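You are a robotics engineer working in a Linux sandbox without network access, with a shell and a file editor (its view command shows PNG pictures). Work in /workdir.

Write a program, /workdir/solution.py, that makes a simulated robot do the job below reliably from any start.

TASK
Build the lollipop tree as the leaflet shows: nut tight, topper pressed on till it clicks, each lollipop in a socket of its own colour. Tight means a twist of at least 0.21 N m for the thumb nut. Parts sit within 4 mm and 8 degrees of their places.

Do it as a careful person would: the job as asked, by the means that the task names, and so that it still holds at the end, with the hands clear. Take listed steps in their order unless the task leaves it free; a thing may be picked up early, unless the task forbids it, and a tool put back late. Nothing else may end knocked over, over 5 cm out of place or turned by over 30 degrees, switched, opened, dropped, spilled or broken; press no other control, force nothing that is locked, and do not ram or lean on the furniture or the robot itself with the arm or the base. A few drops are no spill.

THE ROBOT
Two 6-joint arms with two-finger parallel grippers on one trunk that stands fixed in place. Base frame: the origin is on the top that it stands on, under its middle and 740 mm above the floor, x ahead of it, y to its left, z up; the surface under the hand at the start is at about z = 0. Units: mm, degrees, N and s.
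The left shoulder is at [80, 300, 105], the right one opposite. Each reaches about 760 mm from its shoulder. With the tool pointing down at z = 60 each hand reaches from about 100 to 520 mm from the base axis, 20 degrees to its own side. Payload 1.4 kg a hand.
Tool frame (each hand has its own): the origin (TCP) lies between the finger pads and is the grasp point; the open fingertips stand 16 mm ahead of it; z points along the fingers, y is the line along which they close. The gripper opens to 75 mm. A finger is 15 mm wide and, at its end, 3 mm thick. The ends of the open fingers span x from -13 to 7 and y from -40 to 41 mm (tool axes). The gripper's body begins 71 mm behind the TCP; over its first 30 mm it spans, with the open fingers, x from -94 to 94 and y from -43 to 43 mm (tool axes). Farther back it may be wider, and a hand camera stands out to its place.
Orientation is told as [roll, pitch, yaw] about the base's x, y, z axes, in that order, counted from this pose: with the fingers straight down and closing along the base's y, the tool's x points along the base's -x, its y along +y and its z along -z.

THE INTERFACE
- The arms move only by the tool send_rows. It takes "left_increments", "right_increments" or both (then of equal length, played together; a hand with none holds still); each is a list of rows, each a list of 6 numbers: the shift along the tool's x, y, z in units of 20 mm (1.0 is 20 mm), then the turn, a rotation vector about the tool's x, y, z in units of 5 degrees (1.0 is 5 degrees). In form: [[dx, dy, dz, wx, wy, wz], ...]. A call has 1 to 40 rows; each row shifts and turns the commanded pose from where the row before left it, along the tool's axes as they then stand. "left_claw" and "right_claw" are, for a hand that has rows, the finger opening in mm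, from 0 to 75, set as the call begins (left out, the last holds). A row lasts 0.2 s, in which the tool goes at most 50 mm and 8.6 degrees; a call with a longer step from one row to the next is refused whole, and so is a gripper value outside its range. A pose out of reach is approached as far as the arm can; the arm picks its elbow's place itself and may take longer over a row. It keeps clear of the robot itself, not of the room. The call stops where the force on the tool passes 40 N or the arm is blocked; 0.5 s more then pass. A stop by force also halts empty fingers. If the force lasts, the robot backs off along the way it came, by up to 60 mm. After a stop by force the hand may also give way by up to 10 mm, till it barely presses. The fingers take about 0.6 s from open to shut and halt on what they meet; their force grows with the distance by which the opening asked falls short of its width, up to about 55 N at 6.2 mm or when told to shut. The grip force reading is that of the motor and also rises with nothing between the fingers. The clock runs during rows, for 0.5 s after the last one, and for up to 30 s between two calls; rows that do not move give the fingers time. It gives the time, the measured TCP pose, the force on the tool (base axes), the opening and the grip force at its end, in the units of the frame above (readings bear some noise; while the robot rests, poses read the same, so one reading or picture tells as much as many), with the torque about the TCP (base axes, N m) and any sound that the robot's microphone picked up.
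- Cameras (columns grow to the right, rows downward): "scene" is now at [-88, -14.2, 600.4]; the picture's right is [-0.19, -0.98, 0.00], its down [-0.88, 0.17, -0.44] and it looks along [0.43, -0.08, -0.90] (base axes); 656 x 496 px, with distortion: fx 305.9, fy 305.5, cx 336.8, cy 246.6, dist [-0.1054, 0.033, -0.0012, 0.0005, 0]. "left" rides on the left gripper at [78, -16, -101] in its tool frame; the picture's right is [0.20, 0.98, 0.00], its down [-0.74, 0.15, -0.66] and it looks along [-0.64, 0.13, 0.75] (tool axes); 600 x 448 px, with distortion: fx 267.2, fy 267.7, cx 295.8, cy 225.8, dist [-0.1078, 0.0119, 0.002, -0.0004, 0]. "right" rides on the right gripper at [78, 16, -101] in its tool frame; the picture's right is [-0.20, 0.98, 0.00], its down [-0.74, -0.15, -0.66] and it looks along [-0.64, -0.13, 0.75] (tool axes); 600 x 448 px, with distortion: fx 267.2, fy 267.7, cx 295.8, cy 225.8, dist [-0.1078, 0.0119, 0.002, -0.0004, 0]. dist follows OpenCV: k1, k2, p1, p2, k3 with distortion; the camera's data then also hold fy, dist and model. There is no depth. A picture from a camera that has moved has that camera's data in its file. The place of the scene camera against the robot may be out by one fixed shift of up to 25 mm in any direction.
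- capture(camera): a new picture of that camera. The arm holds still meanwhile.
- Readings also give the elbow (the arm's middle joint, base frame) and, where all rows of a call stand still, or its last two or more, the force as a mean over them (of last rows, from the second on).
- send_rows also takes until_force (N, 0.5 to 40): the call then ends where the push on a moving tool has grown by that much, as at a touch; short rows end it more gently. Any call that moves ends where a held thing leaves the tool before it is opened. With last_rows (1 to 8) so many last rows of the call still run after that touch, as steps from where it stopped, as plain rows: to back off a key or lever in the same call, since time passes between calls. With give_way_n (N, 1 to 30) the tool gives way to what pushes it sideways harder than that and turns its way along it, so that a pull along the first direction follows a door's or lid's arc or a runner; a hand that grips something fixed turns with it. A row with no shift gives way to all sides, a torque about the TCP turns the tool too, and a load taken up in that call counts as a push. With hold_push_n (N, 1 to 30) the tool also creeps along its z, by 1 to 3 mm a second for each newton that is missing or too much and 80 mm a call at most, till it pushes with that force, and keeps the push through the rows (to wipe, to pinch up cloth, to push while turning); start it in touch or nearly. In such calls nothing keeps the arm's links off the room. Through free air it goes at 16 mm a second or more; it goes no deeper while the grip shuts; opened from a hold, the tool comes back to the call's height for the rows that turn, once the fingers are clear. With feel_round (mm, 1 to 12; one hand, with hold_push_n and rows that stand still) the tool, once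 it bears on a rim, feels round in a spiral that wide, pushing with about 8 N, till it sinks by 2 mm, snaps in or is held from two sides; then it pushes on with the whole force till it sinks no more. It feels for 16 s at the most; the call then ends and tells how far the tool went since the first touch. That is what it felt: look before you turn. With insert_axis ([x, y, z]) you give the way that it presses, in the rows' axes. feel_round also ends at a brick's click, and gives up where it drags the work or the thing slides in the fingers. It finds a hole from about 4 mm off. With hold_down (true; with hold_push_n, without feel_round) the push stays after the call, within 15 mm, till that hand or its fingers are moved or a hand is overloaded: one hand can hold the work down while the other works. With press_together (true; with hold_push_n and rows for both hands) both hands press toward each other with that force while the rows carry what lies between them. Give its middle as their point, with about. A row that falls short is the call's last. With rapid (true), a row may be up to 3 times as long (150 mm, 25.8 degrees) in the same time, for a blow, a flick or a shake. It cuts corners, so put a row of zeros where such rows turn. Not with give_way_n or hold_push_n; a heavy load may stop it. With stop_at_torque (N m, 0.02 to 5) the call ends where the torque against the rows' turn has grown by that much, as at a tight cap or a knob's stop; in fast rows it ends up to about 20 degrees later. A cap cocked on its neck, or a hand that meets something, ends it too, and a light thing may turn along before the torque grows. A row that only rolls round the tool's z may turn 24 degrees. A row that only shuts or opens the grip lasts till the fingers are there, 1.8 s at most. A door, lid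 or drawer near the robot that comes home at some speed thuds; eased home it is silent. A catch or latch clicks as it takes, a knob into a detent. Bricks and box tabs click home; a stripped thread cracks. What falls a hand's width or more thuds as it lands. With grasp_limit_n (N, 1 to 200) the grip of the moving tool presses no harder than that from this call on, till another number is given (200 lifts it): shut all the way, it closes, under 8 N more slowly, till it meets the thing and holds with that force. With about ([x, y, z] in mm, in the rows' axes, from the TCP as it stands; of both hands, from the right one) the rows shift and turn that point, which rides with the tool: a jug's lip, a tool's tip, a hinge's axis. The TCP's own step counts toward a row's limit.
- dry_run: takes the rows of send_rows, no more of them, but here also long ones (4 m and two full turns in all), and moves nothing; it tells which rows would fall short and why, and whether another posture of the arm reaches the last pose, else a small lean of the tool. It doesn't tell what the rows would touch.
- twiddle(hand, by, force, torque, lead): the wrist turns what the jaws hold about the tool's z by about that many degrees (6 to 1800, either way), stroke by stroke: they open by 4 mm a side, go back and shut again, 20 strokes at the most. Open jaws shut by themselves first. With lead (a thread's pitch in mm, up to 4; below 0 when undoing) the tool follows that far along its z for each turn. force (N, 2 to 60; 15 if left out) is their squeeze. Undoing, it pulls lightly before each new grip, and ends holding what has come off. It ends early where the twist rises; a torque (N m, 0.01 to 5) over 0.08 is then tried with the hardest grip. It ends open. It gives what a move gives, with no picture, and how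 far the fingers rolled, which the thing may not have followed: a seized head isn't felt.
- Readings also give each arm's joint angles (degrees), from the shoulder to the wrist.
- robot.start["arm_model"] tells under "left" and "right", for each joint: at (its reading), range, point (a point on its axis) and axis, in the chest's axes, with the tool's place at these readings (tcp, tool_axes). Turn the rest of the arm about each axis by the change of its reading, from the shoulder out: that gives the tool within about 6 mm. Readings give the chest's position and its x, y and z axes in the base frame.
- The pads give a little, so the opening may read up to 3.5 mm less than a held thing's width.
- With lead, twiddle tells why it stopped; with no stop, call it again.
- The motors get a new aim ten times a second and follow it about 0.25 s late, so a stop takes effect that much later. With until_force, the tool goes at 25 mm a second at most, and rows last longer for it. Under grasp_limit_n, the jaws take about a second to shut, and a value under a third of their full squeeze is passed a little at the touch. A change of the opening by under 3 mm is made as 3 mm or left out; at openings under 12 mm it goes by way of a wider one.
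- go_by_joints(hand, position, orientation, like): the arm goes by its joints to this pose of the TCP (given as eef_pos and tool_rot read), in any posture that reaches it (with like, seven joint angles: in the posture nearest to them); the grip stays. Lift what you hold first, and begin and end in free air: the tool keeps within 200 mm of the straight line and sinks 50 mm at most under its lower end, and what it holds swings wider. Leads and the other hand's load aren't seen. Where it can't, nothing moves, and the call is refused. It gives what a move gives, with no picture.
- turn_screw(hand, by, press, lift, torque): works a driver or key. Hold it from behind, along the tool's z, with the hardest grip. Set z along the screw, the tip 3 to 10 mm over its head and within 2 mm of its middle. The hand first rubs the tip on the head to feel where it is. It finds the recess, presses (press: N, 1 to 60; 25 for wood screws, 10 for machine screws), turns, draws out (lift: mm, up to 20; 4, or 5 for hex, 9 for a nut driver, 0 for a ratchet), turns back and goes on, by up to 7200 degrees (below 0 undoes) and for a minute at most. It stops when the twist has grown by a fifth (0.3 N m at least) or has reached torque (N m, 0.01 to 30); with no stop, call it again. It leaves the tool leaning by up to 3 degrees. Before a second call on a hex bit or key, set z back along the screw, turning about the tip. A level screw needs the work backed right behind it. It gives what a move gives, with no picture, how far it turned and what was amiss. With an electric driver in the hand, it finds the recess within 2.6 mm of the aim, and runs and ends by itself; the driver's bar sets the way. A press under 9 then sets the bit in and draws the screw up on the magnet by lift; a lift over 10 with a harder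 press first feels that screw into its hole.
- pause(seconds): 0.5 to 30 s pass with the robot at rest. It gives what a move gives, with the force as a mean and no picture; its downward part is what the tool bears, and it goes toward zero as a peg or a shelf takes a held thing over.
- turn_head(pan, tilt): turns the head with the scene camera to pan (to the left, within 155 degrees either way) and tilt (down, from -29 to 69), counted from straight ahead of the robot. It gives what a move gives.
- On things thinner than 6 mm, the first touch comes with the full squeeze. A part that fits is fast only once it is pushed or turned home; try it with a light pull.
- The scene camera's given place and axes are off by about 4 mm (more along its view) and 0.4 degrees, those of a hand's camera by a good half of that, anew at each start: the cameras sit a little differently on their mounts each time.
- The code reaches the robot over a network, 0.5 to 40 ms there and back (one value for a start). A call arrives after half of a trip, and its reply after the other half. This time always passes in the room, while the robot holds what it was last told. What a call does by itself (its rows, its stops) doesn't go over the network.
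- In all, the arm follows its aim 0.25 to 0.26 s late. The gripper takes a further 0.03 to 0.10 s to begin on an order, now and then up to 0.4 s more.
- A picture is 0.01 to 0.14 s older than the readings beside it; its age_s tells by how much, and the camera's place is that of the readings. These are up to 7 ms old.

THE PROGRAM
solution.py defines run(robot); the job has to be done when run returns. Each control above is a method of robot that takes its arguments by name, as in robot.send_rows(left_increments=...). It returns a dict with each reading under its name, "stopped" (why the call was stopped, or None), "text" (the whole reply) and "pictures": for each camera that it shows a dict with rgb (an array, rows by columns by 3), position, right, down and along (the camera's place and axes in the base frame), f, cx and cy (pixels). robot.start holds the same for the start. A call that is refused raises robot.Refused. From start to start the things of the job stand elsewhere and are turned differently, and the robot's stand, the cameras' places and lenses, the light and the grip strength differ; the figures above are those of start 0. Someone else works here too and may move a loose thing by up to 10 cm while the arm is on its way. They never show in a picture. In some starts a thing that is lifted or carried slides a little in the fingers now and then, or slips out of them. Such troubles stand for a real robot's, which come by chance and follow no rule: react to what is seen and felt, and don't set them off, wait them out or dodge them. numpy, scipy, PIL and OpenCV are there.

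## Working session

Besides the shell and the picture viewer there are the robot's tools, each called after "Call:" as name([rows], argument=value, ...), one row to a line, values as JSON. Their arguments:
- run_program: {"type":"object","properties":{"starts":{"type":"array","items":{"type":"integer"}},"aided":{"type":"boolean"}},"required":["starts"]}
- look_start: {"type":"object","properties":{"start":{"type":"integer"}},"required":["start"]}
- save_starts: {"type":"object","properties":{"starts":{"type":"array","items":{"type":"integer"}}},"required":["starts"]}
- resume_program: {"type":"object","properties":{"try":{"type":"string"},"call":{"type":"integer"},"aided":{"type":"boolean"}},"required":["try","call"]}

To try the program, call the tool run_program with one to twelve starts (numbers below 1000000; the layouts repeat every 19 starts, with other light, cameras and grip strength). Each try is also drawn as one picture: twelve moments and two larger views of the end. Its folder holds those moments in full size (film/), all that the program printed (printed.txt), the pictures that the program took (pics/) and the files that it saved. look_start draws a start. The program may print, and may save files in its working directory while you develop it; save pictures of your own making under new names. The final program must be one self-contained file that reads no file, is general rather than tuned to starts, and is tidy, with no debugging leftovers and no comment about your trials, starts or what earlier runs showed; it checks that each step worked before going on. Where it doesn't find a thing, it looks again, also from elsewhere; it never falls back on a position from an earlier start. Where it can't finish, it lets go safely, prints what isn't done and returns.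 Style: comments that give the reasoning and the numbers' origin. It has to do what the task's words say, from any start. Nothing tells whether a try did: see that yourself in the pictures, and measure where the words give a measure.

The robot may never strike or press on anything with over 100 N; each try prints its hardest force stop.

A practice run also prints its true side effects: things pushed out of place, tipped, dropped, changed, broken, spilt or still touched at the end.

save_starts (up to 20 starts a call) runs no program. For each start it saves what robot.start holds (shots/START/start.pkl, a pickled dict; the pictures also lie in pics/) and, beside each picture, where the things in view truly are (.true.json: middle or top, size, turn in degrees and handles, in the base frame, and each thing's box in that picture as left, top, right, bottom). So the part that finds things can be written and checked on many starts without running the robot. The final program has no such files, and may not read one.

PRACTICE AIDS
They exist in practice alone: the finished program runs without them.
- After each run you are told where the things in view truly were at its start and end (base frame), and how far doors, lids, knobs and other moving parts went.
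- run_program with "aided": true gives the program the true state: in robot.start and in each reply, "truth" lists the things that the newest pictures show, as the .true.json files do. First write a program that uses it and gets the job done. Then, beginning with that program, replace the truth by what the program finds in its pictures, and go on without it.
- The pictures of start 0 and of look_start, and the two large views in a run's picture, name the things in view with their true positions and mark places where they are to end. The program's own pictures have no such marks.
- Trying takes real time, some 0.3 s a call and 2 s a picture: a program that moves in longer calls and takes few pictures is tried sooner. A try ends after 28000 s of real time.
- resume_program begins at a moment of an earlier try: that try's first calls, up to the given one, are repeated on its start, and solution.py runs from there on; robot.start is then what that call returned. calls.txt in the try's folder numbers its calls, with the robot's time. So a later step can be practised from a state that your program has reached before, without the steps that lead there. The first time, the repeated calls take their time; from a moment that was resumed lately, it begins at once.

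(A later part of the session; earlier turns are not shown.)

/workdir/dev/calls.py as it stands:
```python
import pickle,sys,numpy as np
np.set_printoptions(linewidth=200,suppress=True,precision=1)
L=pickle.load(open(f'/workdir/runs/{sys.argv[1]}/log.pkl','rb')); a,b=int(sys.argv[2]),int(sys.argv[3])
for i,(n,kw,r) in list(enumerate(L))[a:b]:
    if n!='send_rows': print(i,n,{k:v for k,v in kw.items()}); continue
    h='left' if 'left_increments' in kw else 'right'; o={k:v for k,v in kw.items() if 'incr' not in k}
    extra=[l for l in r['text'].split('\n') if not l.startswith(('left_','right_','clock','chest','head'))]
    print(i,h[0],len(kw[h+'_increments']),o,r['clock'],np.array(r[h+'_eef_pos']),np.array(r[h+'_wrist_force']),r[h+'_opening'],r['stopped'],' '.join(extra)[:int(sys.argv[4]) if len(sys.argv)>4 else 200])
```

```bash
cd /workdir; cat src/80_handling.py src/90_job.py
```

```text
# ----------------------------------------------------------------------------------------------
# Taking things and putting them down
# ----------------------------------------------------------------------------------------------

class Handling(Workplace):
    """The workplace, with the means to move what lies loose on it."""

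    PLAY = 12  # the fingers open at least this much wider than the thing

    def __init__(self, robot):
        super().__init__(robot)
        self.failed = []  # grasps that came to nothing
        self.searched = None  # the place round which things were last looked for

    def grasp_scores(self, arm, thing, grasps, wanted=True, room=None):
        """A score for each grasp: by how clear the hand is, and how unlike it is to those that failed."""
        things = (room or self.room) + [t for t in self.things + self.tree if t is not thing] + rest_of(thing)
        gaps = Space(arm, things, width_of(thing) + self.PLAY).way_gap(approaches(grasps, way_out(thing)), wanted)
        scores = np.where(gaps > LEAST_GAP, 2 * np.minimum(gaps, 6), -99) - askew(thing, grasps)
        for failed in self.failed:
            alike = np.exp(2 * (np.sum(grasps[..., :3, :3] * failed[:3, :3], (-1, -2)) - 3))  # 1/e at 40 degrees
            scores -= 12 * alike * (norm(grasps[..., :3, 3] - failed[:3, 3]) < 25)
        return scores

    def fitting_scores(self, goal, more=()):
        """For each arm, how well the goal is reached in each hold and turn of the grasp."""
        held, costs = holds(goal.thing)
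        rated = []
        for arm in self.arms:
            scores = goal.rate(Space(arm, self.known() + list(more), width_of(goal.thing) + 10), held)[0]
            if "tier" in goal.thing.kind:  # its hole fits the post in two ways; the others fit in any
                scores = np.maximum(scores, np.roll(scores, len(TURNS) // 2, 1))
            else:
                scores = scores.max(1, keepdims=True) + np.zeros(len(TURNS))
            rated.append(scores - costs[:, None])
        return rated

    def best_grasp(self, things, rated):
        """Arm, thing and pose of the best grasp from which one of the things can be fitted; or None."""
        best, plan = -40, None
        for thing, (arm, fitting) in product(things, zip(self.arms, rated)):
            grasps = fitting_grasps(thing, upright(thing))
            scores = self.grasp_scores(arm, thing, grasps, fitting > -40) + fitting
            if scores.max() > best:
                best, plan = scores.max(), (arm, thing, grasps[np.unravel_index(scores.argmax(), scores.shape)])
        return plan

    def free_spots(self, thing, rated, n=1500):
        """Poses in which a thing could lie clear of all others, and what each is worth as its next place."""
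        places = self.rng.uniform([70, -520, 0], [520, 520, 0], (n, 3))
        poses = shift(places) @ turn(2, self.rng.uniform(0, 360, n)) @ laid_flat(thing.at(turn(1, 90 * (thing.kind in STALKED))))
        balls = load_balls(thing.at(np.eye(4)))
        middles = carry(poses, balls[:, :3])
        room = Obstacles(self.known([thing])).gap(middles, balls[:, 3])
        poses = poses[(room > 18) & self.on_table(middles, 50).all(1)][:250]
        # A place where no arm can take it for fitting is worth the more, the nearer it is to both.
        worth = -20 - np.max([norm(poses[:, :3, 3] - arm.foot) for arm in self.arms], 0) / 10
        turns = slice(18, 19) if thing.kind in STALKED else slice(0, None, 3)  # a lying stick is taken from above
        for arm, fitting in zip(self.arms, rated or []):
            space = Space(arm, self.known([thing]), width_of(thing) + 2 * self.PLAY)
            gaps = space.way_gap(approaches(fitting_grasps(thing, poses)[:, :, turns], Z), fitting[:, turns] > -40)
            # Two holds that will do leave some room for it to roll.
            scores = np.sort(np.where(gaps > 4, 2 * np.minimum(gaps, 6) + fitting[:, turns], -99).reshape(len(poses), -1))
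            worth = np.maximum(worth, (2 * scores[:, -1] + np.maximum(scores[:, -2], 0)) / 3)
        cramped = np.max([np.maximum(0, 200 - norm(poses[:, :3, 3] - t.place)) for t in self.room if t.kind == "trunk"], 0)
        return poses, worth - cramped / 12 - norm(poses[:, :3, 3] - thing.place) / 100

    def laying_plan(self, arm, thing, held, spots):
        """For each way that a thing is held (tool poses in its frame) and each spot, the tool's pose and a score."""
        if thing.kind in STALKED:  # it may lie on any side, so the fingers may point down
            rolls = turn(2, np.arange(0, 360, 2.0))
            held = rolls[(spots[0] @ rolls[:, None] @ held)[..., 2, 2].argmin(0)] @ held
        poses = spots @ held[:, None]
        gaps = Space(arm, self.known([thing]), width_of(thing) + self.PLAY).way_gap(approaches(poses, Z))
        return poses, np.where(gaps > 0, 2 * np.minimum(gaps, 6), -999)

    def best_shift(self, thing, rated, room=None):
        """Score, arm and grasp for laying a thing where it is better taken, with the spots and their worth."""
        spots, worth = self.free_spots(thing, rated)
        grasps = np.concatenate([fitting_grasps(thing, upright(thing)).reshape(-1, 4, 4), other_grasps(thing)])
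        best, plan = -300, None
        for arm in self.arms if len(spots) else []:
            scores = self.grasp_scores(arm, thing, grasps, room=room)
            good = np.argsort(-scores - self.rng.uniform(0, 3, len(scores)))[:24]
            good = good[scores[good] > -40]
            near = np.argsort(-np.where(norm(spots[:, :3, 3] - arm.foot) < 480, worth, -999))[:50]
            if len(good):
                laying = self.laying_plan(arm, thing, inverse(upright(thing)) @ grasps[good], spots[near])[1]
                total = scores[good] + (laying + worth[near]).max(1)
                if total.max() > best:
                    best, plan = total.max(), (arm, thing, grasps[good[total.argmax()]], spots, worth)
        return best, plan

    def reach(self, arm, pose):
        """Takes a hand to the pose from which it goes straight into a tight place, and comes back to."""
        self.park(but=arm)
        self.travel(arm, arm.joints(pose))
        arm.way_back = pose, width_of(arm.load) + 10 if arm.load else arm.opening

    def pick(self, arm, thing, grasp):
        """Takes a thing and lifts it; tells whether it did. If things aren't as known, it looks for them instead."""
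        out, before, others = way_out(thing), thing.at(upright(thing)), self.known([thing])

        def room(play, grasp):
            return Space(arm, others + rest_of(thing), width_of(thing) + play).way_gap(approaches(grasp[None], out))[0]

        play = max((26, 20, self.PLAY), key=lambda play: min(play / 2, room(play, grasp) + 4))
        if abs(arm.opening - width_of(thing) - play) > 1:
            arm.claw(width_of(thing) + play)
        self.reach(arm, shift(HOVER * out) @ grasp)
        view = snap(arm)
        fit = refit(thing, [view], others, (6, 3, 1.2))
        log("seen", thing.name, belief(thing, fit), fit.pose[:3, 3] - thing.place)
        # A neighbour that has gone from its place may now lie under the fingers.
        fresh = self.searched is not None and norm(self.searched - thing.place) < 5
        neighbours = [t for t in self.things if t is not thing and t.kind != "leaflet" and norm(t.place - thing.place) < 220]
        lost = [t for t in neighbours if not fresh and self.gone(t, [view])] + [thing] * int(belief(thing, fit) < 0.4)
        self.searched = thing.place if lost else None
        if lost:
            log("lost", [t.name for t in lost])
            self.things = [t for t in self.things if t not in lost]
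            self.failed += [grasp] * (thing in lost)
            self.search(lost[-1].place * [1, 1, 0])
            return False
        thing.pose = fit.pose
        if len(thing.solids) > 1:
            grasp = upright(thing) @ inverse(before.pose) @ grasp
        else:  # it looks the same however it is turned
            grasp = shift(thing.place - before.place) @ grasp
        if norm(middle_of(thing) - middle_of(before)) > 3 and room(play, grasp) < 0:
            return False
        self.failed.append(grasp)
        arm.way_back = shift(HOVER * out) @ grasp, arm.opening
        if arm.line(shift(7 * out) @ grasp):
            raise Trouble("the hand met something")
        arm.settle(grasp, carry(inverse(grasp), [middle_of(thing)])[0])
        arm.claw(0)
        log("shut", arm.opening, arm.reply[arm.name + "_grip_force"], step_of(inverse(grasp) @ arm.pose), arm.force)
        self.things.remove(thing)
        if not -4.5 < arm.opening - width_of(thing) < 3:
            arm.back_out()
            self.search(thing.place * [1, 1, 0])
            return False
        arm.load = thing.at(inverse(arm.pose) @ thing.pose)
        arm.load.pose = shift(-middle_of(arm.load) * Y) @ arm.load.pose  # the fingers have drawn it to their middle
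        self.failed.pop()
        arm.back_out()
        self.measure_load(arm, [snap(arm)])
        return True

    def measure_load(self, arm, views):
        """Finds how the held thing sits in the fingers; tells how sure that is."""
        held, others = arm.held, self.things + self.tree
        if held.kind in STALKED:
            pose, sure = fit_stalk(held, views, others + [arm.as_seen()])
        else:
            fit = Fit(held, views, (2, 1, 2, 2, 4, 3), (4, 2, 1), others, arm.pose)
            pose, sure = fit.pose, belief(held, fit)
        log("held", sure, (inverse(arm.pose) @ pose - arm.load.pose)[:3, 3], step_of(inverse(arm.pose) @ pose @ inverse(arm.load.pose))[3:], arm.opening)
        if sure > 0.3:
            arm.load.pose = inverse(arm.pose) @ pose
        return sure

    def let_go(self, arm, pose):
        """Opens the fingers by 5 mm a side; gives the thing, in this pose."""
        thing, arm.load = arm.load.at(pose), None
        arm.claw(width_of(thing) + 10)
        return thing

    def lay_down(self, arm, spots, worth):
        thing = arm.held
        poses, scores = (a[0] for a in self.laying_plan(arm, thing, inverse(arm.load.pose)[None], spots)) if len(spots) else ([], [])
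        if not len(spots) or scores.max() < 0:
            raise Trouble(f"there is no room to lay the {thing.name} down")
        pose = poses[(scores + worth).argmax()]
        self.reach(arm, shift(HOVER * Z) @ pose)
        arm.line(shift(7 * Z) @ pose, 8)
        arm.settle(shift(0.5 * Z) @ pose, middle_of(arm.load), 1.0)
        self.things.append(self.let_go(arm, laid_flat(arm.held)))
        arm.back_out()
        log("laid", self.things[-1].place)

    def shift_aside(self, things, rated):
        """Lays one of the things where it can be taken for fitting, or else clears a neighbour out of the way."""
        neighbours = [t for t in self.things if t not in things and t.kind not in ("rack", "leaflet")
                      and any(norm(t.place - thing.place) < 130 for thing in things)]
        tight = trunk([arm.foot for arm in self.arms], 2) + [t for t in self.room if t.kind != "trunk"]
        for choice, wanted, room in ((things, rated, None), (things, rated, tight), (neighbours, None, None)):
            _, plan = max([self.best_shift(thing, wanted, room) for thing in choice] + [(-999, None)], key=lambda plan: plan[0])
            if plan:
                usual, self.room = self.room, room or self.room
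                try:
                    taken = self.pick(*plan[:3])
                finally:
                    self.room = usual
                if taken:
                    self.lay_down(plan[0], *plan[3:])
                return
        raise Trouble(f"no hand can take the {things[0].name}")

    def fetch(self, goal):
        """Gets the goal's part into a hand, held so that it can be fitted; gives that arm."""
        rated = self.fitting_scores(goal)
        if max(scores.max() for scores in rated) < -40:
            raise Trouble(f"no hand can reach the place of the {goal.thing.name}")
        for _ in range(8):
            things = [thing for thing in self.things if thing.name == goal.thing.name]
            plan = self.best_grasp(things, rated)
            if not things:
                self.search()
                if not any(thing.name == goal.thing.name for thing in self.things):
                    break
            elif not plan:
                self.shift_aside(things, rated)
            elif self.pick(*plan):
                return plan[0]
        raise Trouble(f"the {goal.thing.name} couldn't be found or taken")


# ----------------------------------------------------------------------------------------------
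# The job
# ----------------------------------------------------------------------------------------------

class Job(Builder):
    """The steps in the leaflet's order, each checked, and tried again where it failed."""

    TRIES = 5

    def __init__(self, robot):
        super().__init__(robot)
        self.undone = ["the sleeves and tiers", "the nut", "the topper", "the lower lollipops", "the upper lollipops"]

    def free_hands(self):
        """Backs both hands out and lays down what they hold."""
        for arm in self.arms:
            arm.back_out()
        for arm in self.arms:
            if arm.load:
                self.lay_down(arm, *self.free_spots(arm.held, None))

    def recover(self):
        """Gets back to empty hands, and to knowing where the tree and the loose parts are."""
        near = min((arm.pose[:3, 3] for arm in self.arms), key=lambda place: place[2]) * [1, 1, 0]
        self.free_hands()
        self.measure_tree()
        if self.missing():
            self.search(near)

    def attempt(self, step, *arguments):
        failed = False
        for _ in range(self.TRIES):
            try:
                if failed:
                    self.recover()
                return step(*arguments)
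            except Trouble as trouble:
                print(f"Trying again: {trouble}.")
                log("TROUBLE", trouble, [f.name for f in _tb.extract_tb(trouble.__traceback__)][1:])
                failed, last = True, trouble
        raise last

    def confirm(self, goal, views):
        """Whether a part sits in its seat; where these views don't show that, it looks from elsewhere."""
        return views and self.sits(goal, views) or self.sits(goal, self.look_at(goal.seat[:3, 3], 2, (170, 240), (20, 60)))

    def fit(self, goal):
        """Gets a part into its seat, and sees that it is there."""
        views = (self.plant if goal.thing.kind in STALKED else self.slip_on)(goal)
        # The short sleeve is red on red and can't be seen; the height of the tier on it tells.
        if goal.thing.kind != "short sleeve" and self.confirm(goal, views) is False:
            self.tree.pop()
            raise Trouble(f"the {goal.thing.name} isn't in its seat")
        ck(self, goal.thing.kind.replace(" ", ""))

    def stack(self):
        """The sleeves and the tiers."""
        self.attempt(self.measure_post)
        z = HEIGHTS["base"]
        for thing in sleeve("short sleeve"), tier("large tier"), sleeve("long sleeve"), tier("small tier"):
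            self.attempt(self.fit, Goal(thing, self.tree[0], shift(z * Z), STUD_TOP + 5 - z, (0, 12, 25, 40)))
            z += HEIGHTS[thing.kind]

    def fasten(self):
        """The nut."""
        self.attempt(self.fit, Goal(nut(), self.tree[0], shift(THREAD_TOP * Z), STUD_TOP + 4 - THREAD_TOP, (0, 12)))
        self.attempt(self.screw, Goal(nut(), self.tree[0], shift(STACK_TOP * Z), STUD_TOP + 8 - STACK_TOP))
        self.attempt(self.measure_tree)
        ck(self, "tight")

    def crown(self):
        """The topper. Its place is given on the upper tier, which the cameras can see, and lined up by the nut."""
        upper, thing = self.tiers[1], topper()
        hub = HEIGHTS[upper.kind]
        pose = shift(Z * (hub + STUD_TOP - STACK_TOP - TOPPER_DEPTH + length_of(thing))) @ FLIP
        mark = rod(Z * hub, Z * (hub + HEIGHTS["nut"]), width_of(nut()) / 2, "brass")
        self.attempt(self.fit, Goal(thing, upper, pose, TOPPER_DEPTH + 4, mark=mark))
        self.attempt(self.press_topper)
        self.attempt(self.measure_tree)
        ck(self, "pressed")

    def empty_sockets(self, goals):
        """Those of the goals whose seats are empty when the tree is looked at from round about."""
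        self.measure_tree()
        views = self.look_at(self.tiers[1].place, 3, (200, 260), (30, 65))
        empty = [goal for goal in goals if self.sits(goal, views) is False and self.confirm(goal, []) is False]
        self.tree = [thing for thing in self.tree if all(norm(thing.place - goal.seat[:3, 3]) > 10 for goal in empty)]
        return empty

    def fill(self, tier):
        """A tier's lollipops; gives the goals that are left. One that fails doesn't hold up the others."""
        goals = left = self.socket_goals(tier)
        for _ in range(2):
            for goal in left:
                try:
                    self.attempt(self.fit, goal)
                except Trouble as trouble:
                    print(f"Leaving it for now: {trouble}.")
                    self.attempt(self.recover)
            left = self.attempt(self.empty_sockets, goals)
            if not left:
                break
        return left

    def build(self):
        for tries_left in (2, 1, 0):
            try:
                self.survey()
                break
            except Trouble:
                if not tries_left:
                    raise
        if self.missing():
            self.search()
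        ck(self, "survey")
        for step in self.stack, self.fasten, self.crown:
            step()
            self.undone.pop(0)
        for thing in self.tiers:
            left = self.fill(thing)
            self.undone.pop(0)
            self.undone += [f"a {goal.thing.name} in the {thing.name}" for goal in left]

    def finish(self):
        """Lets go of everything and takes the hands clear, as far as that can be done."""
        for step in self.free_hands, self.park:
            try:
                step()
            except Trouble as trouble:
                print(f"While clearing the hands: {trouble}.")
        print("Not done: " + "; ".join(self.undone) if self.undone else "The tree is built.")


def main(robot):
    job = Job(robot)
    try:
        job.build()
    except Trouble as trouble:
        print(f"Giving up: {trouble}.")
    finally:
        job.finish()
```

```bash
cd /workdir; cat src/85_building.py
```

```text
# ----------------------------------------------------------------------------------------------
# Looking at the tree
# ----------------------------------------------------------------------------------------------

class Watching(Handling):
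    """The workplace, with the means to measure the tree and what is held over it."""

    @property
    def tiers(self):
        return [thing for thing in self.tree if "tier" in thing.kind]

    def hands(self):
        """The arms and their loads, as things that hide others."""
        return [arm.as_seen() for arm in self.arms] + [arm.held for arm in self.arms if arm.load]

    def move_tree(self, motion):
        for thing in self.tree:
            thing.pose = motion @ thing.pose

    def measure_post(self):
        """Finds the post's place and turn from straight above, where its chamfer shows grey on red."""
        thing = self.tree[0]
        views = self.look_at(thing.place + CHAMFER * Z, 2, (120, 160), (82, 90))
        if not views:
            raise Trouble("no arm can look down the post")
        yaws, scores = np.arange(0, 180, 3.0), 0
        spots = [(a * x, b * y, CHAMFER + 1) for x, y in ((6.5, 0), (6.5, 3), (0, 7), (3, 7)) for a in (-1, 1) for b in (-1, 1)]
        for view in views:
            red = likeness(tint(view.colours(carry(shift(thing.place) @ turn(2, yaws), spots))), "red")
            scores = scores + red[:, 8:].sum(1) - red[:, :8].sum(1)
        rough = shift(thing.place) @ turn(2, yaws[ndimage.gaussian_filter1d(scores, 3, mode="wrap").argmax()])
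        fits = [Fit(Thing("chamfer", thing.solids[3:], rough), [view], (2, 2, 0.1, 0.1, 0.1, 10), (2.5, 1.2, 0.8)) for view in views]
        steps = [step_of(inverse(rough) @ fit.pose) for fit in fits if fit.quality > 0.5]
        if not steps:
            raise Trouble("the post's turn can't be made out")
        self.move_tree(rough @ pose_of(np.median(steps, 0) * [1, 1, 0, 0, 0, 1]) @ inverse(thing.pose))
        log("post", thing.place, bearing(thing.pose[:3, 0]), np.array(steps)[:, 5])

    def measure_tree(self):
        """Finds anew how the tree stands: its base is loose, and the tiers have some play on the post."""
        guide = (self.tiers or self.tree)[0]
        views = self.look_at(guide.place + 45 * Z, 2, (180, 250), (40, 70))
        fit = refit(guide, views, self.known([guide]))
        found = guide.at(fit.pose)
        if belief(guide, fit) < 0.4:
            self.park()
            views.append(self.head.look(bearing(guide.place)))
            found = find_large(guide, views, self.known(self.tree), norm((GRID - guide.place)[..., :2]) < 130)
        if not found:
            raise Trouble("the tree isn't in sight")
        log("tree", belief(guide, fit), step_of(inverse(guide.pose) @ found.pose))
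        self.move_tree(laid_flat(found) @ inverse(laid_flat(guide)))
        for thing in self.tiers:
            fit = Fit(thing, views, (2, 2, 1, 0.5, 0.5, 3), (4, 2, 1.2), self.known([thing]))
            log("tier", belief(thing, fit), step_of(inverse(thing.pose) @ fit.pose))
            if belief(thing, fit) > 0.3:
                thing.pose = fit.pose
        if not self.tiers:
            self.measure_post()

    def watch(self, arm, goal):
        """Puts the free hand's camera where it sees the held stalk from the side; gives that arm, or None."""
        other, end = self.arms[arm is self.arms[0]], end_of(arm.held)
        seated = arm.as_thing(arm.joints(goal.seat @ inverse(arm.load.pose)))
        q, eyes = self.viewpoints(other, end, (130, 280), (5, 70), [seated, arm.held])
        blocking = Obstacles(self.things + self.tree + [arm.as_seen()])
        shown = sum(~blocking.hide(eyes, end + goal.out * up) * worth for up, worth in ((-6, 0.4), (12, 0.4), (32, 0.2)))
        # The holding hand's own camera can't tell how the stalk swings about the line of the grip.
        scores = shown * np.abs(unit(eyes - end) @ arm.pose[:3, 1]) * np.sqrt(150 / norm(eyes - end))
        for k in np.argsort(-scores)[:3]:
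            try:
                if scores[k] > 0.15:
                    self.travel(other, q[k])
                    log("watch", len(q), scores[k], eyes[k] - end)
                    return other
            except Trouble:
                continue
        log("watch", len(q), "none")
        return None

    def views_of(self, goal, arms):
        """New views by these arms (None: the head), each shifted till the goal's mark is where it shows it.

        What is measured in them is then free of the cameras' own errors, which reach a millimetre or two.
        """
        views = [snap(arm) if arm else self.head.look(bearing(goal.parent.place)) for arm in arms]
        tier, mark, beliefs = goal.parent, Thing("mark", [goal.mark], goal.parent.pose), []
        others = [thing for thing in self.tree if thing is not tier] + self.hands()
        for view in views:
            whole = Fit(tier, [view], (2, 2, 1, 0.3, 0.3, 1), (4, 2), others)
            close = Fit(mark.at(whole.pose), [view], (1, 1, 1, 0.1, 0.1, 0.1), (2, 1), others + [tier])
            off, ray = middle_of(mark.at(close.pose)) - middle_of(mark), unit(middle_of(mark) - view.eye)
            beliefs.append(max(belief(tier, whole), belief(mark, close) - 0.3))
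            log(" view", belief(tier, whole), close.quality, off - ray * (off @ ray))
            if beliefs[-1] > 0.25:
                view.pose = shift(ray * (off @ ray) - off) @ view.pose
        if max(beliefs) < 0.25:
            raise Trouble("the tree isn't where it was")
        return views

    def sits(self, goal, views):
        """Whether the views show a part in its seat; None if they don't show the seat."""
        thing = goal.thing.at(goal.seat)
        if thing.kind in STALKED:  # its ball can't stay there unless the stalk is home
            thing = Thing("ball", thing.solids[:1], thing.pose)
        others = [other for other in self.tree if other.name != goal.thing.name or norm(other.place - thing.place) > 10]
        fit = Fit(thing, views, (3, 3, 3, 1, 1, 3), (5, 2.5, 1.2), others + self.hands())
        log("sits", goal.thing.name, fit.count.sum(), belief(thing, fit), step_of(inverse(goal.seat) @ fit.pose))
        if fit.count.sum() < 20:
            return None
        return belief(thing, fit) > 0.3 and abs(goal.height_of(thing.at(fit.pose))) < 4


# ----------------------------------------------------------------------------------------------
# Building the tree
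# ----------------------------------------------------------------------------------------------

TIGHT = 0.36  # N m beyond the free nut's drag: well over the 0.21 asked, and half of what turns the base


class Builder(Watching):
    """The leaflet's steps."""

    def bring(self, arm, goal):
        """Holds the part over its place, turned about its axis as suits the hold; gives the slide."""
        turns = TURNS[::18] if "tier" in goal.thing.kind else TURNS
        space = Space(arm, self.known(), width_of(goal.thing) + 10)
        scores, slides = (a[0] for a in goal.rate(space, arm.load.pose[None], turns))
        if scores.max() < 0:
            raise Trouble(f"the {goal.thing.name} sits badly in the fingers")
        # Good turns to either side leave room to twist; chance makes a second try differ from the first.
        best = (scores + 0.1 * ndimage.gaussian_filter1d(np.maximum(scores, 0), 2, mode="wrap")
                + self.rng.uniform(0, 0.5, len(turns))).argmax()
        goal.pose = goal.pose @ turns[best]
        log("bring", goal.thing.name, arm.name, scores[best], slides[best], angle(arm.load.axis, Z))
        self.reach(arm, goal.at(goal.start + 8) @ inverse(arm.load.pose))
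        return slides[best]

    def line_up(self, arm, goal):
        """Puts the held part's end just over its place; tells whether the hold, as now known, allows that."""
        space = Space(arm, self.known(), width_of(goal.thing) + 6)
        if goal.rate(space, arm.load.pose[None], TURNS[:1])[0].max() < 0:
            return False
        arm.settle(goal.at(goal.start) @ inverse(arm.load.pose), end_of(arm.load), 0.4)
        arm.way_back = goal.at(goal.start + 8) @ inverse(arm.load.pose), width_of(goal.thing) + 10
        return True

    def lower(self, arm, goal, height, twist):
        """Lowers the held part to this height over its seat, and tells whether it got there.

        Where it catches, the arm's softness leaves it bearing with a few newtons. It is then twisted
        and circled: turning takes away the friction that keeps it from centring.
        """
        phase = np.linspace(0, 360, 17)
        for radius in (0, 1.5, 4):
            aside = shift(radius * heading(phase) * np.minimum(1, np.minimum(phase, 360 - phase) / 60)[:, None])
            poses = goal.at(height) @ aside @ turn(2, twist * np.sin(np.radians(phase))) @ inverse(arm.load.pose)
            if arm.follow(poses) if radius else arm.line(poses[0], 5):
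                return False
            log("lower", height, radius, step_of(inverse(goal.at(height)) @ arm.held.pose), arm.force)
            if goal.height_of(arm.held) < height + 3.5:
                return True
        return False

    def leave(self, arm, goal):
        """Lets the part go in its seat and lifts the hand off it."""
        arm.load = None
        self.tree.append(goal.thing.at(goal.seat))
        arm.back_out()

    def slip_on(self, goal):
        """Puts a sleeve, a tier or the nut onto the post."""
        arm = self.fetch(goal)
        twist = 6 if "tier" in goal.thing.kind else 20  # a tier has only the play of its hole on the post
        for _ in range(3):
            slide = self.bring(arm, goal)
            views = [snap(arm), self.head.look(bearing(goal.parent.place))]
            self.measure_load(arm, views[:1])
            guide = (self.tiers or self.tree)[0]
            fit = refit(guide, views, self.known([guide]) + self.hands(), (4, 2))
            log("guide", fit.count.sum(), belief(guide, fit), (fit.pose - guide.pose)[:3, 3])
            if fit.count.sum() > 30 and (belief(guide, fit) < 0.2 or norm((fit.pose - guide.pose)[:2, 3]) > 5):
                raise Trouble("the tree isn't where it was")
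            # It goes 7 mm past each edge that it can catch on: the stud's tip, then the post's chamfer.
            heights = sorted({max(slide, z - goal.seat[2, 3]) for z in (STUD_TOP - 7, CHAMFER - 7, 0)}, reverse=True)
            if self.line_up(arm, goal) and all(self.lower(arm, goal, height, twist) for height in heights):
                self.leave(arm, goal)
                return [snap(arm)]
            arm.back_out()
        raise Trouble(f"the {goal.thing.name} doesn't go onto the post")

    def plant(self, goal):
        """Puts a lollipop into its socket, or the topper onto the stud."""
        arm = self.fetch(goal)
        for _ in range(3):
            self.bring(arm, goal)
            watchers = arm, self.watch(arm, goal)

            def miss():
                """How far the stalk is off its place's middle, at the height of its end or of the mouth."""
                if self.measure_load(arm, self.views_of(goal, watchers)) < 0.3:
                    return np.inf
                off = norm(carry(inverse(goal.seat), [end_of(arm.held)])[0, :2])
                log(" off", carry(inverse(goal.seat), [end_of(arm.held)])[0, :2], goal.height_of(arm.held))
                dump(self, "over", arm, goal, watchers)
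                return off

            ready = miss() < 30 and self.line_up(arm, goal)
            for _ in range(2):
                if not ready or miss() < 0.8:
                    break
                ready = self.line_up(arm, goal)
            stages = [(goal.start - 12, 0), (-1, 0)] if goal.thing.kind == "lollipop" else [(0, 15)]
            # A stick beside its socket would be 8 mm off.
            if ready and all(self.lower(arm, goal, *stage) for stage in stages) and miss() < 4 and goal.height_of(arm.held) < 7:
                self.leave(arm, goal)
                return self.views_of(goal, watchers)
            arm.back_out()
        raise Trouble(f"the {goal.thing.name} doesn't go into its place")

    def screw_plan(self, goal):
        """The arm, the nut's pose in its hand, and the first and last turn of the longest clear stroke."""
        plans, held = [], holds(goal.thing)[0]
        ways = goal.at([0, 8, goal.start]) @ (TURNS @ inverse(held)[:, None])[:, :, None]
        for arm in self.arms:
            gaps = Space(arm, self.known([self.tree[-1]]), width_of(goal.thing) + 10).way_gap(ways)
            q = arm.joints(ways[:, :, 0])
            for k, first in product(range(len(held)), range(len(TURNS))):
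                n = 0
                while n < 17 and gaps[k, first - n] > 4 and np.abs(q[k, first - n] - q[k, first]).max() <= 15 * n:
                    n += 1
                plans.append((n, arm, held[k], 10.0 * first, 10.0 * (first - n + 1)))
        n, *plan = max(plans, key=lambda plan: plan[0])
        log("screw", n, plan[0].name, angle(plan[1][:3, 2], Z))
        if n < 4:
            raise Trouble("no hand has room to turn the nut")
        return plan

    def tighten(self, arm, grip, first, last, drag):
        """One stroke in small steps, with the twist read at rest after each; tells whether the nut is tight.

        The twist grows by 0.025 N m a degree once the nut bears. Where it stays high without growing,
        the base or the fingers are slipping, and more turning would gain nothing.
        """
        a, twist, high = first, 0, 0
        while a > last and twist < TIGHT and high < 5:
            a = max(last, a - (12 if twist < 0.1 and a < first else 4))
            arm.follow([grip(a)] * 3)
            twist = arm.torque[2] - drag
            high = high + 1 if twist > 0.26 else 0
            log("  twist", a, twist, arm.opening)
        return twist >= TIGHT or high == 5

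    def screw(self, goal):
        """Runs the nut down its thread, stroke by stroke, and tightens it."""
        thing = self.tree[-1]
        arm, held, first, last = self.screw_plan(goal)
        opening, drags = width_of(thing) + 10, [0.05]

        def grip(a):
            return goal.at(goal.height_of(thing)) @ turn(2, a) @ inverse(held)

        arm.claw(opening)
        self.reach(arm, goal.at(goal.start) @ turn(2, first) @ inverse(held))
        arm.line(grip(first))
        for _ in range(int(3 * 360 * (THREAD_TOP - goal.seat[2, 3]) / PITCH / (first - last))):  # thrice what it takes
            arm.settle(grip(first), held[:3, 3], 0.8)
            fit = Fit(thing, [snap(arm)], (1, 1, 2, 0.2, 0.2, 1), (3, 2, 1))
            if fit.quality > 0.4:
                thing.pose = goal.at(goal.height_of(thing.at(fit.pose)))
            arm.claw(0)
            log("stroke", fit.quality, goal.height_of(thing), arm.opening, np.median(drags))
            if abs(arm.opening - width_of(thing)) > 4:
                raise Trouble("the fingers missed the nut")
            tight = False
            if goal.height_of(thing) > 2.5:
                arm.follow([grip(a) for a in np.linspace(first, last, int((first - last) / 7) + 2)] + [grip(last)] * 2)
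                drags.append(arm.torque[2])
            else:
                tight = self.tighten(arm, grip, first, last, np.median(drags))
            arm.line(arm.pose)
            arm.claw(opening)
            here = first - (first + 20 - bearing((inverse(goal.seat) @ arm.pose @ held)[:3, 0])) % 360 + 20
            arm.follow([grip(a) for a in np.linspace(here, first, int(abs(first - here) / 7) + 2)])
            if tight:
                arm.back_out()
                thing.pose = goal.seat
                return
            thing.pose = goal.at(max(0, goal.height_of(thing) - PITCH * (first - last) / 360))
        raise Trouble("the nut doesn't come tight")

    def press_plan(self, thing):
        """The arm and the grasp on the topper's ball in which pressing it down bends the wrist least."""
        held = np.array([hold(thing, slant) for slant in range(-30, 51, 5)])
        grasps, plans = (thing.pose @ TURNS @ inverse(held)[:, None]).reshape(-1, 4, 4), []
        for arm in self.arms:
            space = Space(arm, self.known([thing]), width_of(thing) + self.PLAY)
            gaps, q = space.way_gap(shift([-8 * Z, 0 * Z, 40 * Z]) @ grasps[:, None]), arm.joints(grasps)
            lead = arm.lead(q, -30 * Z, thing.place)
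            costs = np.where((gaps > 4) & (spare(q + lead) > 0), norm(lead * LEVERS), np.inf)
            plans.append((costs.min(), arm, grasps[costs.argmin()]))
        cost, arm, grasp = min(plans, key=lambda plan: plan[0])
        if np.isinf(cost):
            raise Trouble("no hand can press on the topper")
        return arm, grasp

    def press_topper(self):
        """Takes the topper from above and presses it down, harder by steps, till it clicks."""
        thing = self.tree[-1]
        arm, grasp = self.press_plan(thing)
        middle = carry(inverse(grasp), [thing.place])[0]
        arm.claw(width_of(thing) + self.PLAY)
        self.reach(arm, shift(40 * Z) @ grasp)
        arm.line(grasp)
        arm.settle(grasp, middle)
        arm.claw(0)
        if abs(arm.opening - width_of(thing)) > 4:
            raise Trouble("the fingers missed the topper")
        rest, height, fast = arm.aim, arm.pose[2, 3], False
        for force in range(9, 37, 3):  # push fits take up to 30 N, and the robot stops at 40
            stopped = arm.press(rest, -force * Z, middle)
            log("press", force, stopped, arm.force, arm.pose[2, 3] - height, arm.reply.get("heard"))
            if stopped:
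                raise Trouble("the arm gave up pressing the topper")
            if fast:  # this step more has seated it fully
                break
            fast = "heard" in arm.reply["text"]
        if not fast:  # it may have clicked before; if so, a light pull won't lift it
            arm.press(rest, 3 * Z, middle)
            fast = arm.pose[2, 3] < height + 2
        arm.press(rest, 0 * Z, middle)
        arm.back_out()
        if not fast:
            raise Trouble("the topper didn't click")

    def socket_goals(self, tier):
        """The goals of a tier's lollipops, in an order in which none is walled in by the others."""
        goals, order = [], []
        for socket in tier.solids[2:]:
            thing = lollipop(socket.colour)
            pose = socket.pose @ shift(Z * (SOCKET_LENGTH / 2 - SOCKET_DEPTH + length_of(thing))) @ FLIP
            goals.append(Goal(thing, tier, pose, SOCKET_DEPTH + 4, mark=socket))
        while goals:  # the one that is easiest to reach with all the others in place comes last
            ease = [np.maximum(self.fitting_scores(goal, [g.thing.at(g.seat) for g in goals if g is not goal]), 0).sum()
                    for goal in goals]
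            order.insert(0, goals.pop(np.argmax(ease)))
        return order
```

```bash
cd /workdir; grep -n "" runs/030_start1/log.txt | cut -c1-220 | sed -n 1,110p; cat runs/030_start1/printed.txt | head -40
```

```text
1:60 ck_60_survey.pkl clock 104 real 383
2:69 post [ 305.2 -179.6    0. ] 88.94 [1.1 1.2 2.9 2.7]
3:73 seen short sleeve 0.76 [-0.5 -0.3  0. ]
4:79 shut 27.8 51.3 [-0.4  0.   0.5 -0.1  0.  -0.1] [-0.1  0.2  0. ]
5:81 held 0.97 [-0.8  0.9  0.9] [-0.4 -1.  -0. ] 27.8
6:81 bring short sleeve right 17.06 0.0 152.88
7:85 held 0.23 [-2.2  0.4 -1.8] [0.4 3.6 0.5] 27.8
8:85 guide 122 0.89 [ 0.8 -0.7 -0.3]
9:90 lower 121.48 0 [ 0.3 -0.5  0.5 -0.1 -0.1 -0.1] [ 0.2 -1.4  0. ]
10:91 lower 82.98 0 [ 0.9 -0.8  7.7  0.3 -0.7 -0.2] [-2.   0.4  3.2]
11:92 lower 82.98 1.5 [ 0.5 -0.1 -0.3  0.2 -0.  -0.6] [1.1 0.1 0.8]
12:93 lower 0.0 0 [-0.  -0.2  0.6  0.2 -0.1 -0.4] [ 0.6 -0.4  0.4]
13:97 ck_97_shortsleeve.pkl clock 203 real 517
14:100 seen large tier 0.86 [ 0.5  0.3 -0.2]
15:104 shut 26.9 50.7 [-0.2 -0.3  0.4  0.1  0.2  0.1] [ 0.1 -0.5  0.6]
16:106 held 0.7 [-0.2  0.8  0.3] [-0.1 -0.1  0. ] 26.9
17:106 bring large tier right 15.77 0.0 159.69
18:112 held 0.7 [ 1.1 -0.4  0.3] [0.6 0.1 0. ] 26.9
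19:112 guide 88 0.51 [-0.5 -0.9 -0.1]
20:117 lower 99.48 0 [ 0.3 -1.1  1.7 -0.2 -0.1 -0.1] [-0.5  1.1 -0.8]
21:118 lower 60.98 0 [-1.  -0.5  2.5 -0.2 -0.1 -0.1] [ 0.1 -0.1 -0.3]
22:119 lower 0.0 0 [-1.6 -0.5  2.9 -0.3 -0.1 -0.2] [-0.5 -0.3 -1.2]
23:123 sits large tier 219 0.96 [-0.7 -0.9  0.5  0.1  0.1  0.1]
24:123 ck_123_largetier.pkl clock 255 real 617
25:126 seen long sleeve 1.0 [ 0.2 -0.5  0. ]
26:132 shut 27.5 50.7 [-0.7 -0.2  1.5  0.  -0.2  0. ] [ 0.2 -0.1 -0.1]
27:134 held 0.97 [-0.7  0.4  1.5] [ 0.4 -0.3 -0.1] 27.5
28:134 bring long sleeve right 19.83 0.0 159.88
29:140 held 0.53 [-1.1  0.3  0.7] [ 0.3  0.1 -0.1] 27.5
30:140 guide 342 0.94 [ 0.4 -0.5 -0.4]
31:144 lower 83.98 0 [ 0.7  1.4  0.7  0.1 -0.   0.1] [ 1.  -0.6  0.3]
32:145 lower 45.48 0 [-0.3  0.7  1.2 -0.1  0.  -0. ] [-0.2 -0.6  0.4]
33:146 lower 0.0 0 [ 0.   0.4  0.8 -0.   0.1 -0.1] [ 0.5 -1.4  0.8]
34:150 sits long sleeve 37 0.65 [-0.8 -0.9 -2.8 -0.   0.  -0.1]
35:150 ck_150_longsleeve.pkl clock 305 real 707
36:153 seen small tier 0.7 [ 0.9 -0.7 -0.1]
37:156 shut 26.9 51.0 [-0.2 -0.8  1.   0.2 -0.3  0.2] [0.3 0.3 0.7]
38:158 held 0.51 [ 0.4  1.2 -0.8] [-0.1  0.9 -0.2] 26.9
39:158 bring small tier right 13.92 0.0 169.13
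40:163 held 0.67 [ 1.6 -0.5 -0.4] [-0.2  0.4  0.1] 26.9
41:163 guide 308 0.61 [ 1.2 -2.  -1.6]
42:168 lower 38.48 0 [-0.   0.5 -0.5 -0.2 -0.2  0.1] [ 0.4  0.2 -0.5]
43:169 lower 0.0 0 [ 1.8  0.8  1.1 -0.  -0.6  0. ] [0.2 0.3 0.6]
44:173 sits small tier 211 0.81 [ 0.7  0.1  0.5 -0.2 -0.7 -0. ]
45:173 ck_173_smalltier.pkl clock 344 real 785
46:176 seen nut 0.92 [-0.4 -0.   0.1]
47:182 shut 29.8 51.1 [-0.6  6.5 -1.7 -2.   0.3 -1.4] [-3.4  2.   9.3]
48:184 held 0.78 [-1.9  0.3  0.8] [-0.4 -0.4  0.1] 29.8
49:184 bring nut right 20.0 0.0 167.17
50:185 TROUBLE the nut slipped out of the fingers ['fit', 'slip_on', 'bring', 'reach', 'travel', 'go', 'sweep', 'play']
51:196 tree 0.59 [-1.  -0.2 -0.8  0.2  0.1  0.1]
52:196 tier 0.59 [ 0.  -0.  -0.7  0.2  0.1 -0. ]
53:196 tier 0.73 [ 0.1 -0.1 -0.7  0.1 -0.1  1.1]
54:206 seen nut 0.69 [ 0.2 -0.2  0.6]
55:211 shut 31.0 50.6 [ 0.7  0.6 -0.  -0.1  0.2 -0.2] [ 0.2 -0.5 -0.2]
56:213 held 0.72 [ 1.3 -0.2 -1.2] [-0.1 -0.5  0.3] 29.8
57:213 bring nut right 20.0 0.0 159.37
58:217 held 0.78 [-1.6 -0.4  2.5] [ 1.2 -4.4  0.9] 29.8
59:217 guide 295 0.85 [-0.4  0.   0.7]
60:222 lower 15.48 0 [ 1.   0.7  2.6  0.3 -0.3  0. ] [-0.1 -1.  -0.1]
61:223 lower 0.0 0 [ 1.1  0.3 10.6  0.6 -1.   0.3] [-1.4  1.3  3.5]
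62:224 lower 0.0 1.5 [ 1.3  0.6  8.2  0.  -1.4  0.1] [-2.3  2.6  2.6]
63:225 lower 0.0 4 [-0.   1.8  6.   0.3 -0.7  0.2] [-2.  -0.8 -0.6]
64:226 bring nut right 20.0 0.0 154.97
65:230 held 0.51 [-0.4  0.6  0.5] [ 0.1 -0.2  0.3] 29.8
66:230 guide 275 0.55 [-7.3  5.  -0.1]
67:230 TROUBLE the tree isn't where it was ['fit', 'slip_on']
68:236 laid [194.7 -30.2   0. ]
69:246 tree 0.55 [ 4.9  7.3  0.9  0.8 -0.  -5.7]
70:246 tier 0.64 [ 0.2  0.3  0.9  0.2  0.4 -0.7]
71:246 tier 0.7 [-0.4  0.   0.8  0.1 -0.1 -1.5]
72:249 seen nut 0.91 [-0.2  0.1 -0.2]
73:254 shut 30.7 51.2 [0.1 0.2 0.2 0.1 0.2 0.1] [ 0.5 -0.5 -0.8]
74:256 held 0.98 [-0.3 -0.1  0.5] [-0.1 -0.8 -0.3] 30.7
75:256 bring nut right 20.0 0.0 166.99
76:260 held 0.43 [-4.2 -1.4  2.3] [-0.9 -1.7 -0.5] 30.7
77:260 guide 287 0.88 [ 0.1 -0.5 -0.4]
78:265 lower 15.48 0 [-0.3 -0.   4.5 -0.2 -0.3 -0.2] [-0.2  0.   1.2]
79:266 lower 15.48 1.5 [-1.7 -2.5  4.5 -1.2 -0.  -0.7] [1.  0.9 1.9]
80:267 lower 15.48 4 [-0.  -3.3  4.7 -1.5 -0.4 -0.7] [ 0.8 -0.6  1.7]
81:268 bring nut right 20.0 0.0 165.21
82:272 held 0.5 [-1.4 -0.4  1.1] [ 0.2 -1.3  0.3] 30.7
83:272 guide 291 0.83 [ 0.1 -0.6 -0.5]
84:277 lower 15.48 0 [ 0.3 -0.8  3.1 -0.2  0.1 -0.3] [1.1 0.9 1.8]
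85:278 lower 0.0 0 [ 1.5 -5.3 16.8 -2.3 -1.4 -0.2] [-0.8  0.1  6.9]
86:279 lower 0.0 1.5 [ 1.3 -7.4 16.6 -3.3 -1.7 -0.4] [-0.4  0.4  6.3]
87:280 lower 0.0 4 [ 0.7 -8.7 16.2 -3.4 -1.2 -0.6] [-0.2  0.4  7.2]
88:281 bring nut right 20.0 0.0 163.94
89:285 held 0.47 [1.5 0.9 1.1] [0.8 1.3 0.4] 29.8
90:285 guide 294 0.74 [ 0.9 -1.2 -1. ]
91:290 lower 15.48 0 [ 0.3 -0.7  1.8  0.  -0.2 -0.1] [0.6 2.5 0.9]
92:291 lower 0.0 0 [-0.3 -1.7 16.  -1.  -1.8  0. ] [-1.9  1.8  6.7]
93:292 lower 0.0 1.5 [-0.7 -3.6 16.3 -1.9 -1.4 -0.2] [-1.8  0.   7. ]
94:293 lower 0.0 4 [ 0.3 -5.1 15.9 -2.3 -1.5 -0.4] [-0.6  0.2  6.8]
95:294 TROUBLE the nut doesn't go onto the post ['fit', 'slip_on']
96:300 laid [218.   -6.1   0. ]
97:310 tree 0.59 [-0.9 -0.  -1.2  0.2 -0.3  0.3]
98:310 tier 0.58 [-0.  -0.  -1.   0.1 -0.2  0. ]
99:310 tier 0.76 [-0.2  0.  -0.8 -0.2  0.1 -0.4]
100:313 seen nut 0.87 [ 0.8 -1.9 -0. ]
101:316 shut 30.7 50.6 [ 0.8 -0.2  0.6  0.1  0.2 -0.2] [0.1 0.8 0.6]
102:318 held 1.0 [-1.1  0.1  1.4] [ 0.1  0.1 -0.1] 30.7
103:318 bring nut right 20.0 0.0 167.87
104:322 held 0.56 [-1.2 -0.1  2.1] [-0.7 -3.  -0.3] 30.7
105:322 guide 306 0.83 [0.5 0.1 0.2]
106:325 lower 15.48 0 [ 0.3 -0.1  4.6 -0.8  0.5  0.3] [0.3 1.1 3. ]
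107:326 lower 15.48 1.5 [-1.5  1.2  4.9 -0.   1.   0. ] [0.  0.4 1.2]
108:327 lower 15.48 4 [-2.   0.6  4.9  0.1  1.3  0. ] [-0.1  0.3  0.6]
109:328 bring nut right 20.0 0.0 164.85
110:332 held 0.56 [-2.1 -0.2  1.2] [-0.3 -4.9 -0.3] 30.7
Trying again: the nut slipped out of the fingers.
Trying again: the tree isn't where it was.
Trying again: the nut doesn't go onto the post.
Trying again: the nut doesn't go onto the post.
Trying again: the nut doesn't go onto the post.
Giving up: the nut doesn't go onto the post.
Not done: the nut; the topper; the lower lollipops; the upper lollipops
```

```bash
cd /workdir; python dev/calls.py 030_start1 174 232 | cut -c1-230; ls runs/030_start1 | head -30; ls runs/030_start1/pics | sed -n 40,75p | tr '\n' ' '
```

```text
174 r 2 {'right_claw': 57.8} 345.1 [ 312.5 -177.3  185.1] [-0.6 -1.   0. ] 57.9 None right joints allow a turn about the tool's z of: [240.0, -10.0]
175 r 28 {} 351.2 [ 124.8 -206.7   85.1] [ 0.  -0.2 -0.3] 57.9 None right joints allow a turn about the tool's z of: [60.0, -160.0]
176 capture {'camera': 'right'}
177 r 6 {} 353.0 [ 124.7 -206.8   30.4] [-1.7 -0.1  0.7] 57.9 None right joints allow a turn about the tool's z of: [20.0, -20.0]
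178 r 4 {} 354.3 [ 123.8 -205.3   25.4] [ 0.3 -0.5  4.2] 57.9 None right joints allow a turn about the tool's z of: [20.0, -20.0]
179 r 2 {} 355.2 [ 125.1 -204.7   23.4] [-2.5 -1.3  7.2] 57.9 None right joints allow a turn about the tool's z of: [20.0, -20.0]
180 r 2 {} 356.1 [ 123.7 -204.5   23. ] [-1.2 -2.3 10.4] 57.9 None right joints allow a turn about the tool's z of: [20.0, -20.0]
181 r 2 {} 357.1 [ 123.9 -204.8   22.9] [-1.5 -1.5 10.8] 57.9 None right joints allow a turn about the tool's z of: [20.0, -20.0]
182 r 2 {'right_claw': 0.0} 358.2 [ 122.4 -198.7   23.9] [-3.4  2.   9.3] 29.8 None right joints allow a turn about the tool's z of: [30.0, -20.0]
183 r 9 {} 360.5 [ 118.6 -206.9   75.8] [-0.7 -0.4 -0.9] 29.8 None right joints allow a turn about the tool's z of: [70.0, -40.0]
184 capture {'camera': 'right'}
185 r 30 {} 362.8 [ 184.3 -159.6  119. ] [2.3 1.4 0.9] 0.0 stopped in row 9 (right hand): the held thing left the tool; the commanded pose is now the measured one right joints allow a turn about the tool's z of: [60.0, -190.0] sto
186 r 16 {} 366.6 [ 316.2 -298.7  404.3] [ 0.2  0.4 -0.8] 0.0 None right joints allow a turn about the tool's z of: [120.0, -120.0]
187 l 17 {} 370.6 [317.8 -62.7 170.9] [0.1 0.1 0.8] 74.9 None left joints allow a turn about the tool's z of: [190.0, -50.0]
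188 capture {'camera': 'left'}
189 l 9 {} 373.0 [ 226.8 -222.9  196.2] [ 0.3  1.  -1.1] 74.9 None left joints allow a turn about the tool's z of: [230.0, 0.0]
190 capture {'camera': 'left'}
191 l 20 {} 377.5 [317.2 298.6 406.2] [-0.9  0.4 -1.6] 74.9 None left joints allow a turn about the tool's z of: [120.0, -120.0]
192 r 20 {} 382.2 [ 376.5 -166.7  198.9] [ 0.7 -0.8  0.4] 0.0 None right joints allow a turn about the tool's z of: [220.0, -20.0]
193 capture {'camera': 'right'}
194 r 40 {} 390.8 [ 479.5 -492.3  219.2] [-3.4  1.6 -2.3] 0.0 None right joints allow a turn about the tool's z of: [50.0, -180.0]
195 r 12 {} 393.7 [ 388.8 -169.1  137.9] [0.8 0.  0.3] 0.0 None right joints allow a turn about the tool's z of: [40.0, -200.0]
196 capture {'camera': 'right'}
197 r 17 {} 398.1 [ 294.9 -139.6  180.3] [0.5 0.2 1.8] 0.0 None right joints allow a turn about the tool's z of: [60.0, -190.0]
198 capture {'camera': 'right'}
199 r 13 {} 401.3 [ 206.3 -256.3  136.8] [1.1 0.9 0.3] 0.0 None right joints allow a turn about the tool's z of: [160.0, -100.0]
200 capture {'camera': 'right'}
201 r 10 {} 403.9 [144.4 -67.6  86.2] [-0.2 -0.4 -0.3] 0.0 None right joints allow a turn about the tool's z of: [50.0, -200.0]
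202 capture {'camera': 'right'}
203 r 2 {'right_claw': 57.8} 405.9 [145.5 -66.1  86.1] [ 0.4  0.9 -0.2] 57.6 None right joints allow a turn about the tool's z of: [50.0, -200.0]
204 r 40 {} 414.4 [ 212.1 -152.3   83.4] [ 1.  -0.9 -0.1] 57.6 None right joints allow a turn about the tool's z of: [240.0, -10.0]
205 r 3 {} 415.5 [ 220.1 -160.    81.2] [0.3 0.6 0.7] 57.6 None right joints allow a turn about the tool's z of: [240.0, -20.0]
206 capture {'camera': 'right'}
207 r 6 {} 417.3 [ 219.8 -160.1   27.3] [0.4 1.  0.7] 57.6 None right joints allow a turn about the tool's z of: [230.0, -20.0]
208 r 4 {} 418.6 [ 219.7 -160.    18.3] [0.5 0.3 0.7] 57.6 None right joints allow a turn about the tool's z of: [230.0, -20.0]
209 r 2 {} 419.5 [ 219.7 -160.    18.2] [-0.1  0.3  0.3] 57.6 None right joints allow a turn about the tool's z of: [230.0, -20.0]
210 r 2 {} 420.4 [ 219.7 -160.7   19.1] [-0.1  0.6  0. ] 57.6 None right joints allow a turn about the tool's z of: [230.0, -20.0]
211 r 2 {'right_claw': 0.0} 422.1 [ 220.2 -161.    19.1] [ 0.2 -0.5 -0.2] 31.0 None right joints allow a turn about the tool's z of: [230.0, -20.0]
212 r 9 {} 424.4 [ 216.9 -160.8   77.1] [ 1.1  0.1 -1.2] 29.8 None right joints allow a turn about the tool's z of: [230.0, -20.0]
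213 capture {'camera': 'right'}
214 r 40 {} 433.0 [ 309.6 -179.   180.1] [1.3 1.8 1. ] 29.8 None right joints allow a turn about the tool's z of: [220.0, -20.0]
215 capture {'camera': 'right'}
216 turn_head {'pan': -30.589931028668776, 'tilt': 55}
217 capture {'camera': 'scene'}
218 r 5 {} 435.6 [ 310.3 -179.3  173.7] [0.1 0.5 0. ] 29.8 None right joints allow a turn about the tool's z of: [220.0, -20.0]
219 r 2 {} 436.6 [ 309.2 -178.3  173.6] [ 1.7  0.  -0.2] 29.8 None right joints allow a turn about the tool's z of: [220.0, -20.0]
220 r 2 {} 437.5 [ 309.  -178.9  174.9] [ 0.5 -0.2  0. ] 29.8 None right joints allow a turn about the tool's z of: [220.0, -20.0]
221 r 2 {} 438.4 [ 309.1 -178.8  174.9] [ 0.4 -0.1 -0.8] 29.8 None right joints allow a turn about the tool's z of: [220.0, -20.0]
222 r 4 {} 439.7 [ 310.5 -178.   166.3] [-0.1 -1.  -0.1] 29.8 None right joints allow a turn about the tool's z of: [220.0, -20.0]
223 r 5 {} 441.2 [ 310.4 -178.2  158.8] [-1.4  1.3  3.5] 29.8 None right joints allow a turn about the tool's z of: [220.0, -20.0]
224 r 18 {} 445.4 [ 310.4 -177.9  156.4] [-2.3  2.6  2.6] 29.8 None right joints allow a turn about the tool's z of: [220.0, -20.0]
225 r 18 {} 449.5 [ 310.2 -177.3  154.2] [-2.  -0.8 -0.6] 29.8 None right joints allow a turn about the tool's z of: [220.0, -20.0]
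226 r 6 {} 451.2 [ 306.7 -175.1  156.3] [  0.1  -2.  -12. ] 29.8 None right joints allow a turn about the tool's z of: [220.0, -20.0]
227 r 17 {} 455.3 [ 310.4 -179.5  183.5] [ 0.8 -1.2 -0.3] 29.8 None right joints allow a turn about the tool's z of: [230.0, -10.0]
228 capture {'camera': 'right'}
229 turn_head {'pan': -30.589931028668776, 'tilt': 55}
230 capture {'camera': 'scene'}
231 r 2 {} 457.4 [ 310.4 -179.5  183.5] [ 0.2 -1.  -0.9] 29.8 None right joints allow a turn about the tool's z of: [230.0, -10.0]
calls.txt
ck_123_largetier.pkl
ck_150_longsleeve.pkl
ck_173_smalltier.pkl
ck_60_survey.pkl
ck_97_shortsleeve.pkl
film
film.png
log.pkl
log.txt
pics
printed.txt
solution.py
042_right.png 044_right.json 044_right.png 047_right.json 047_right.png 049_right.json 049_right.png 052_right.json 052_right.png 054_right.json 054_right.png 057_right.json 057_right.png 059_right.json 059_right.png 061_right.json 061_right.png 064_right.json 064_right.png 066_right.json 066_right.png 069_right.json 069_right.png 072_right.json 072_right.png 077_left.json 077_left.png 079_left.json 079_left.png 083_right.json 083_right.png 085_right.json 085_right.png 090_right.json 090_right.png 099_right.json 
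```

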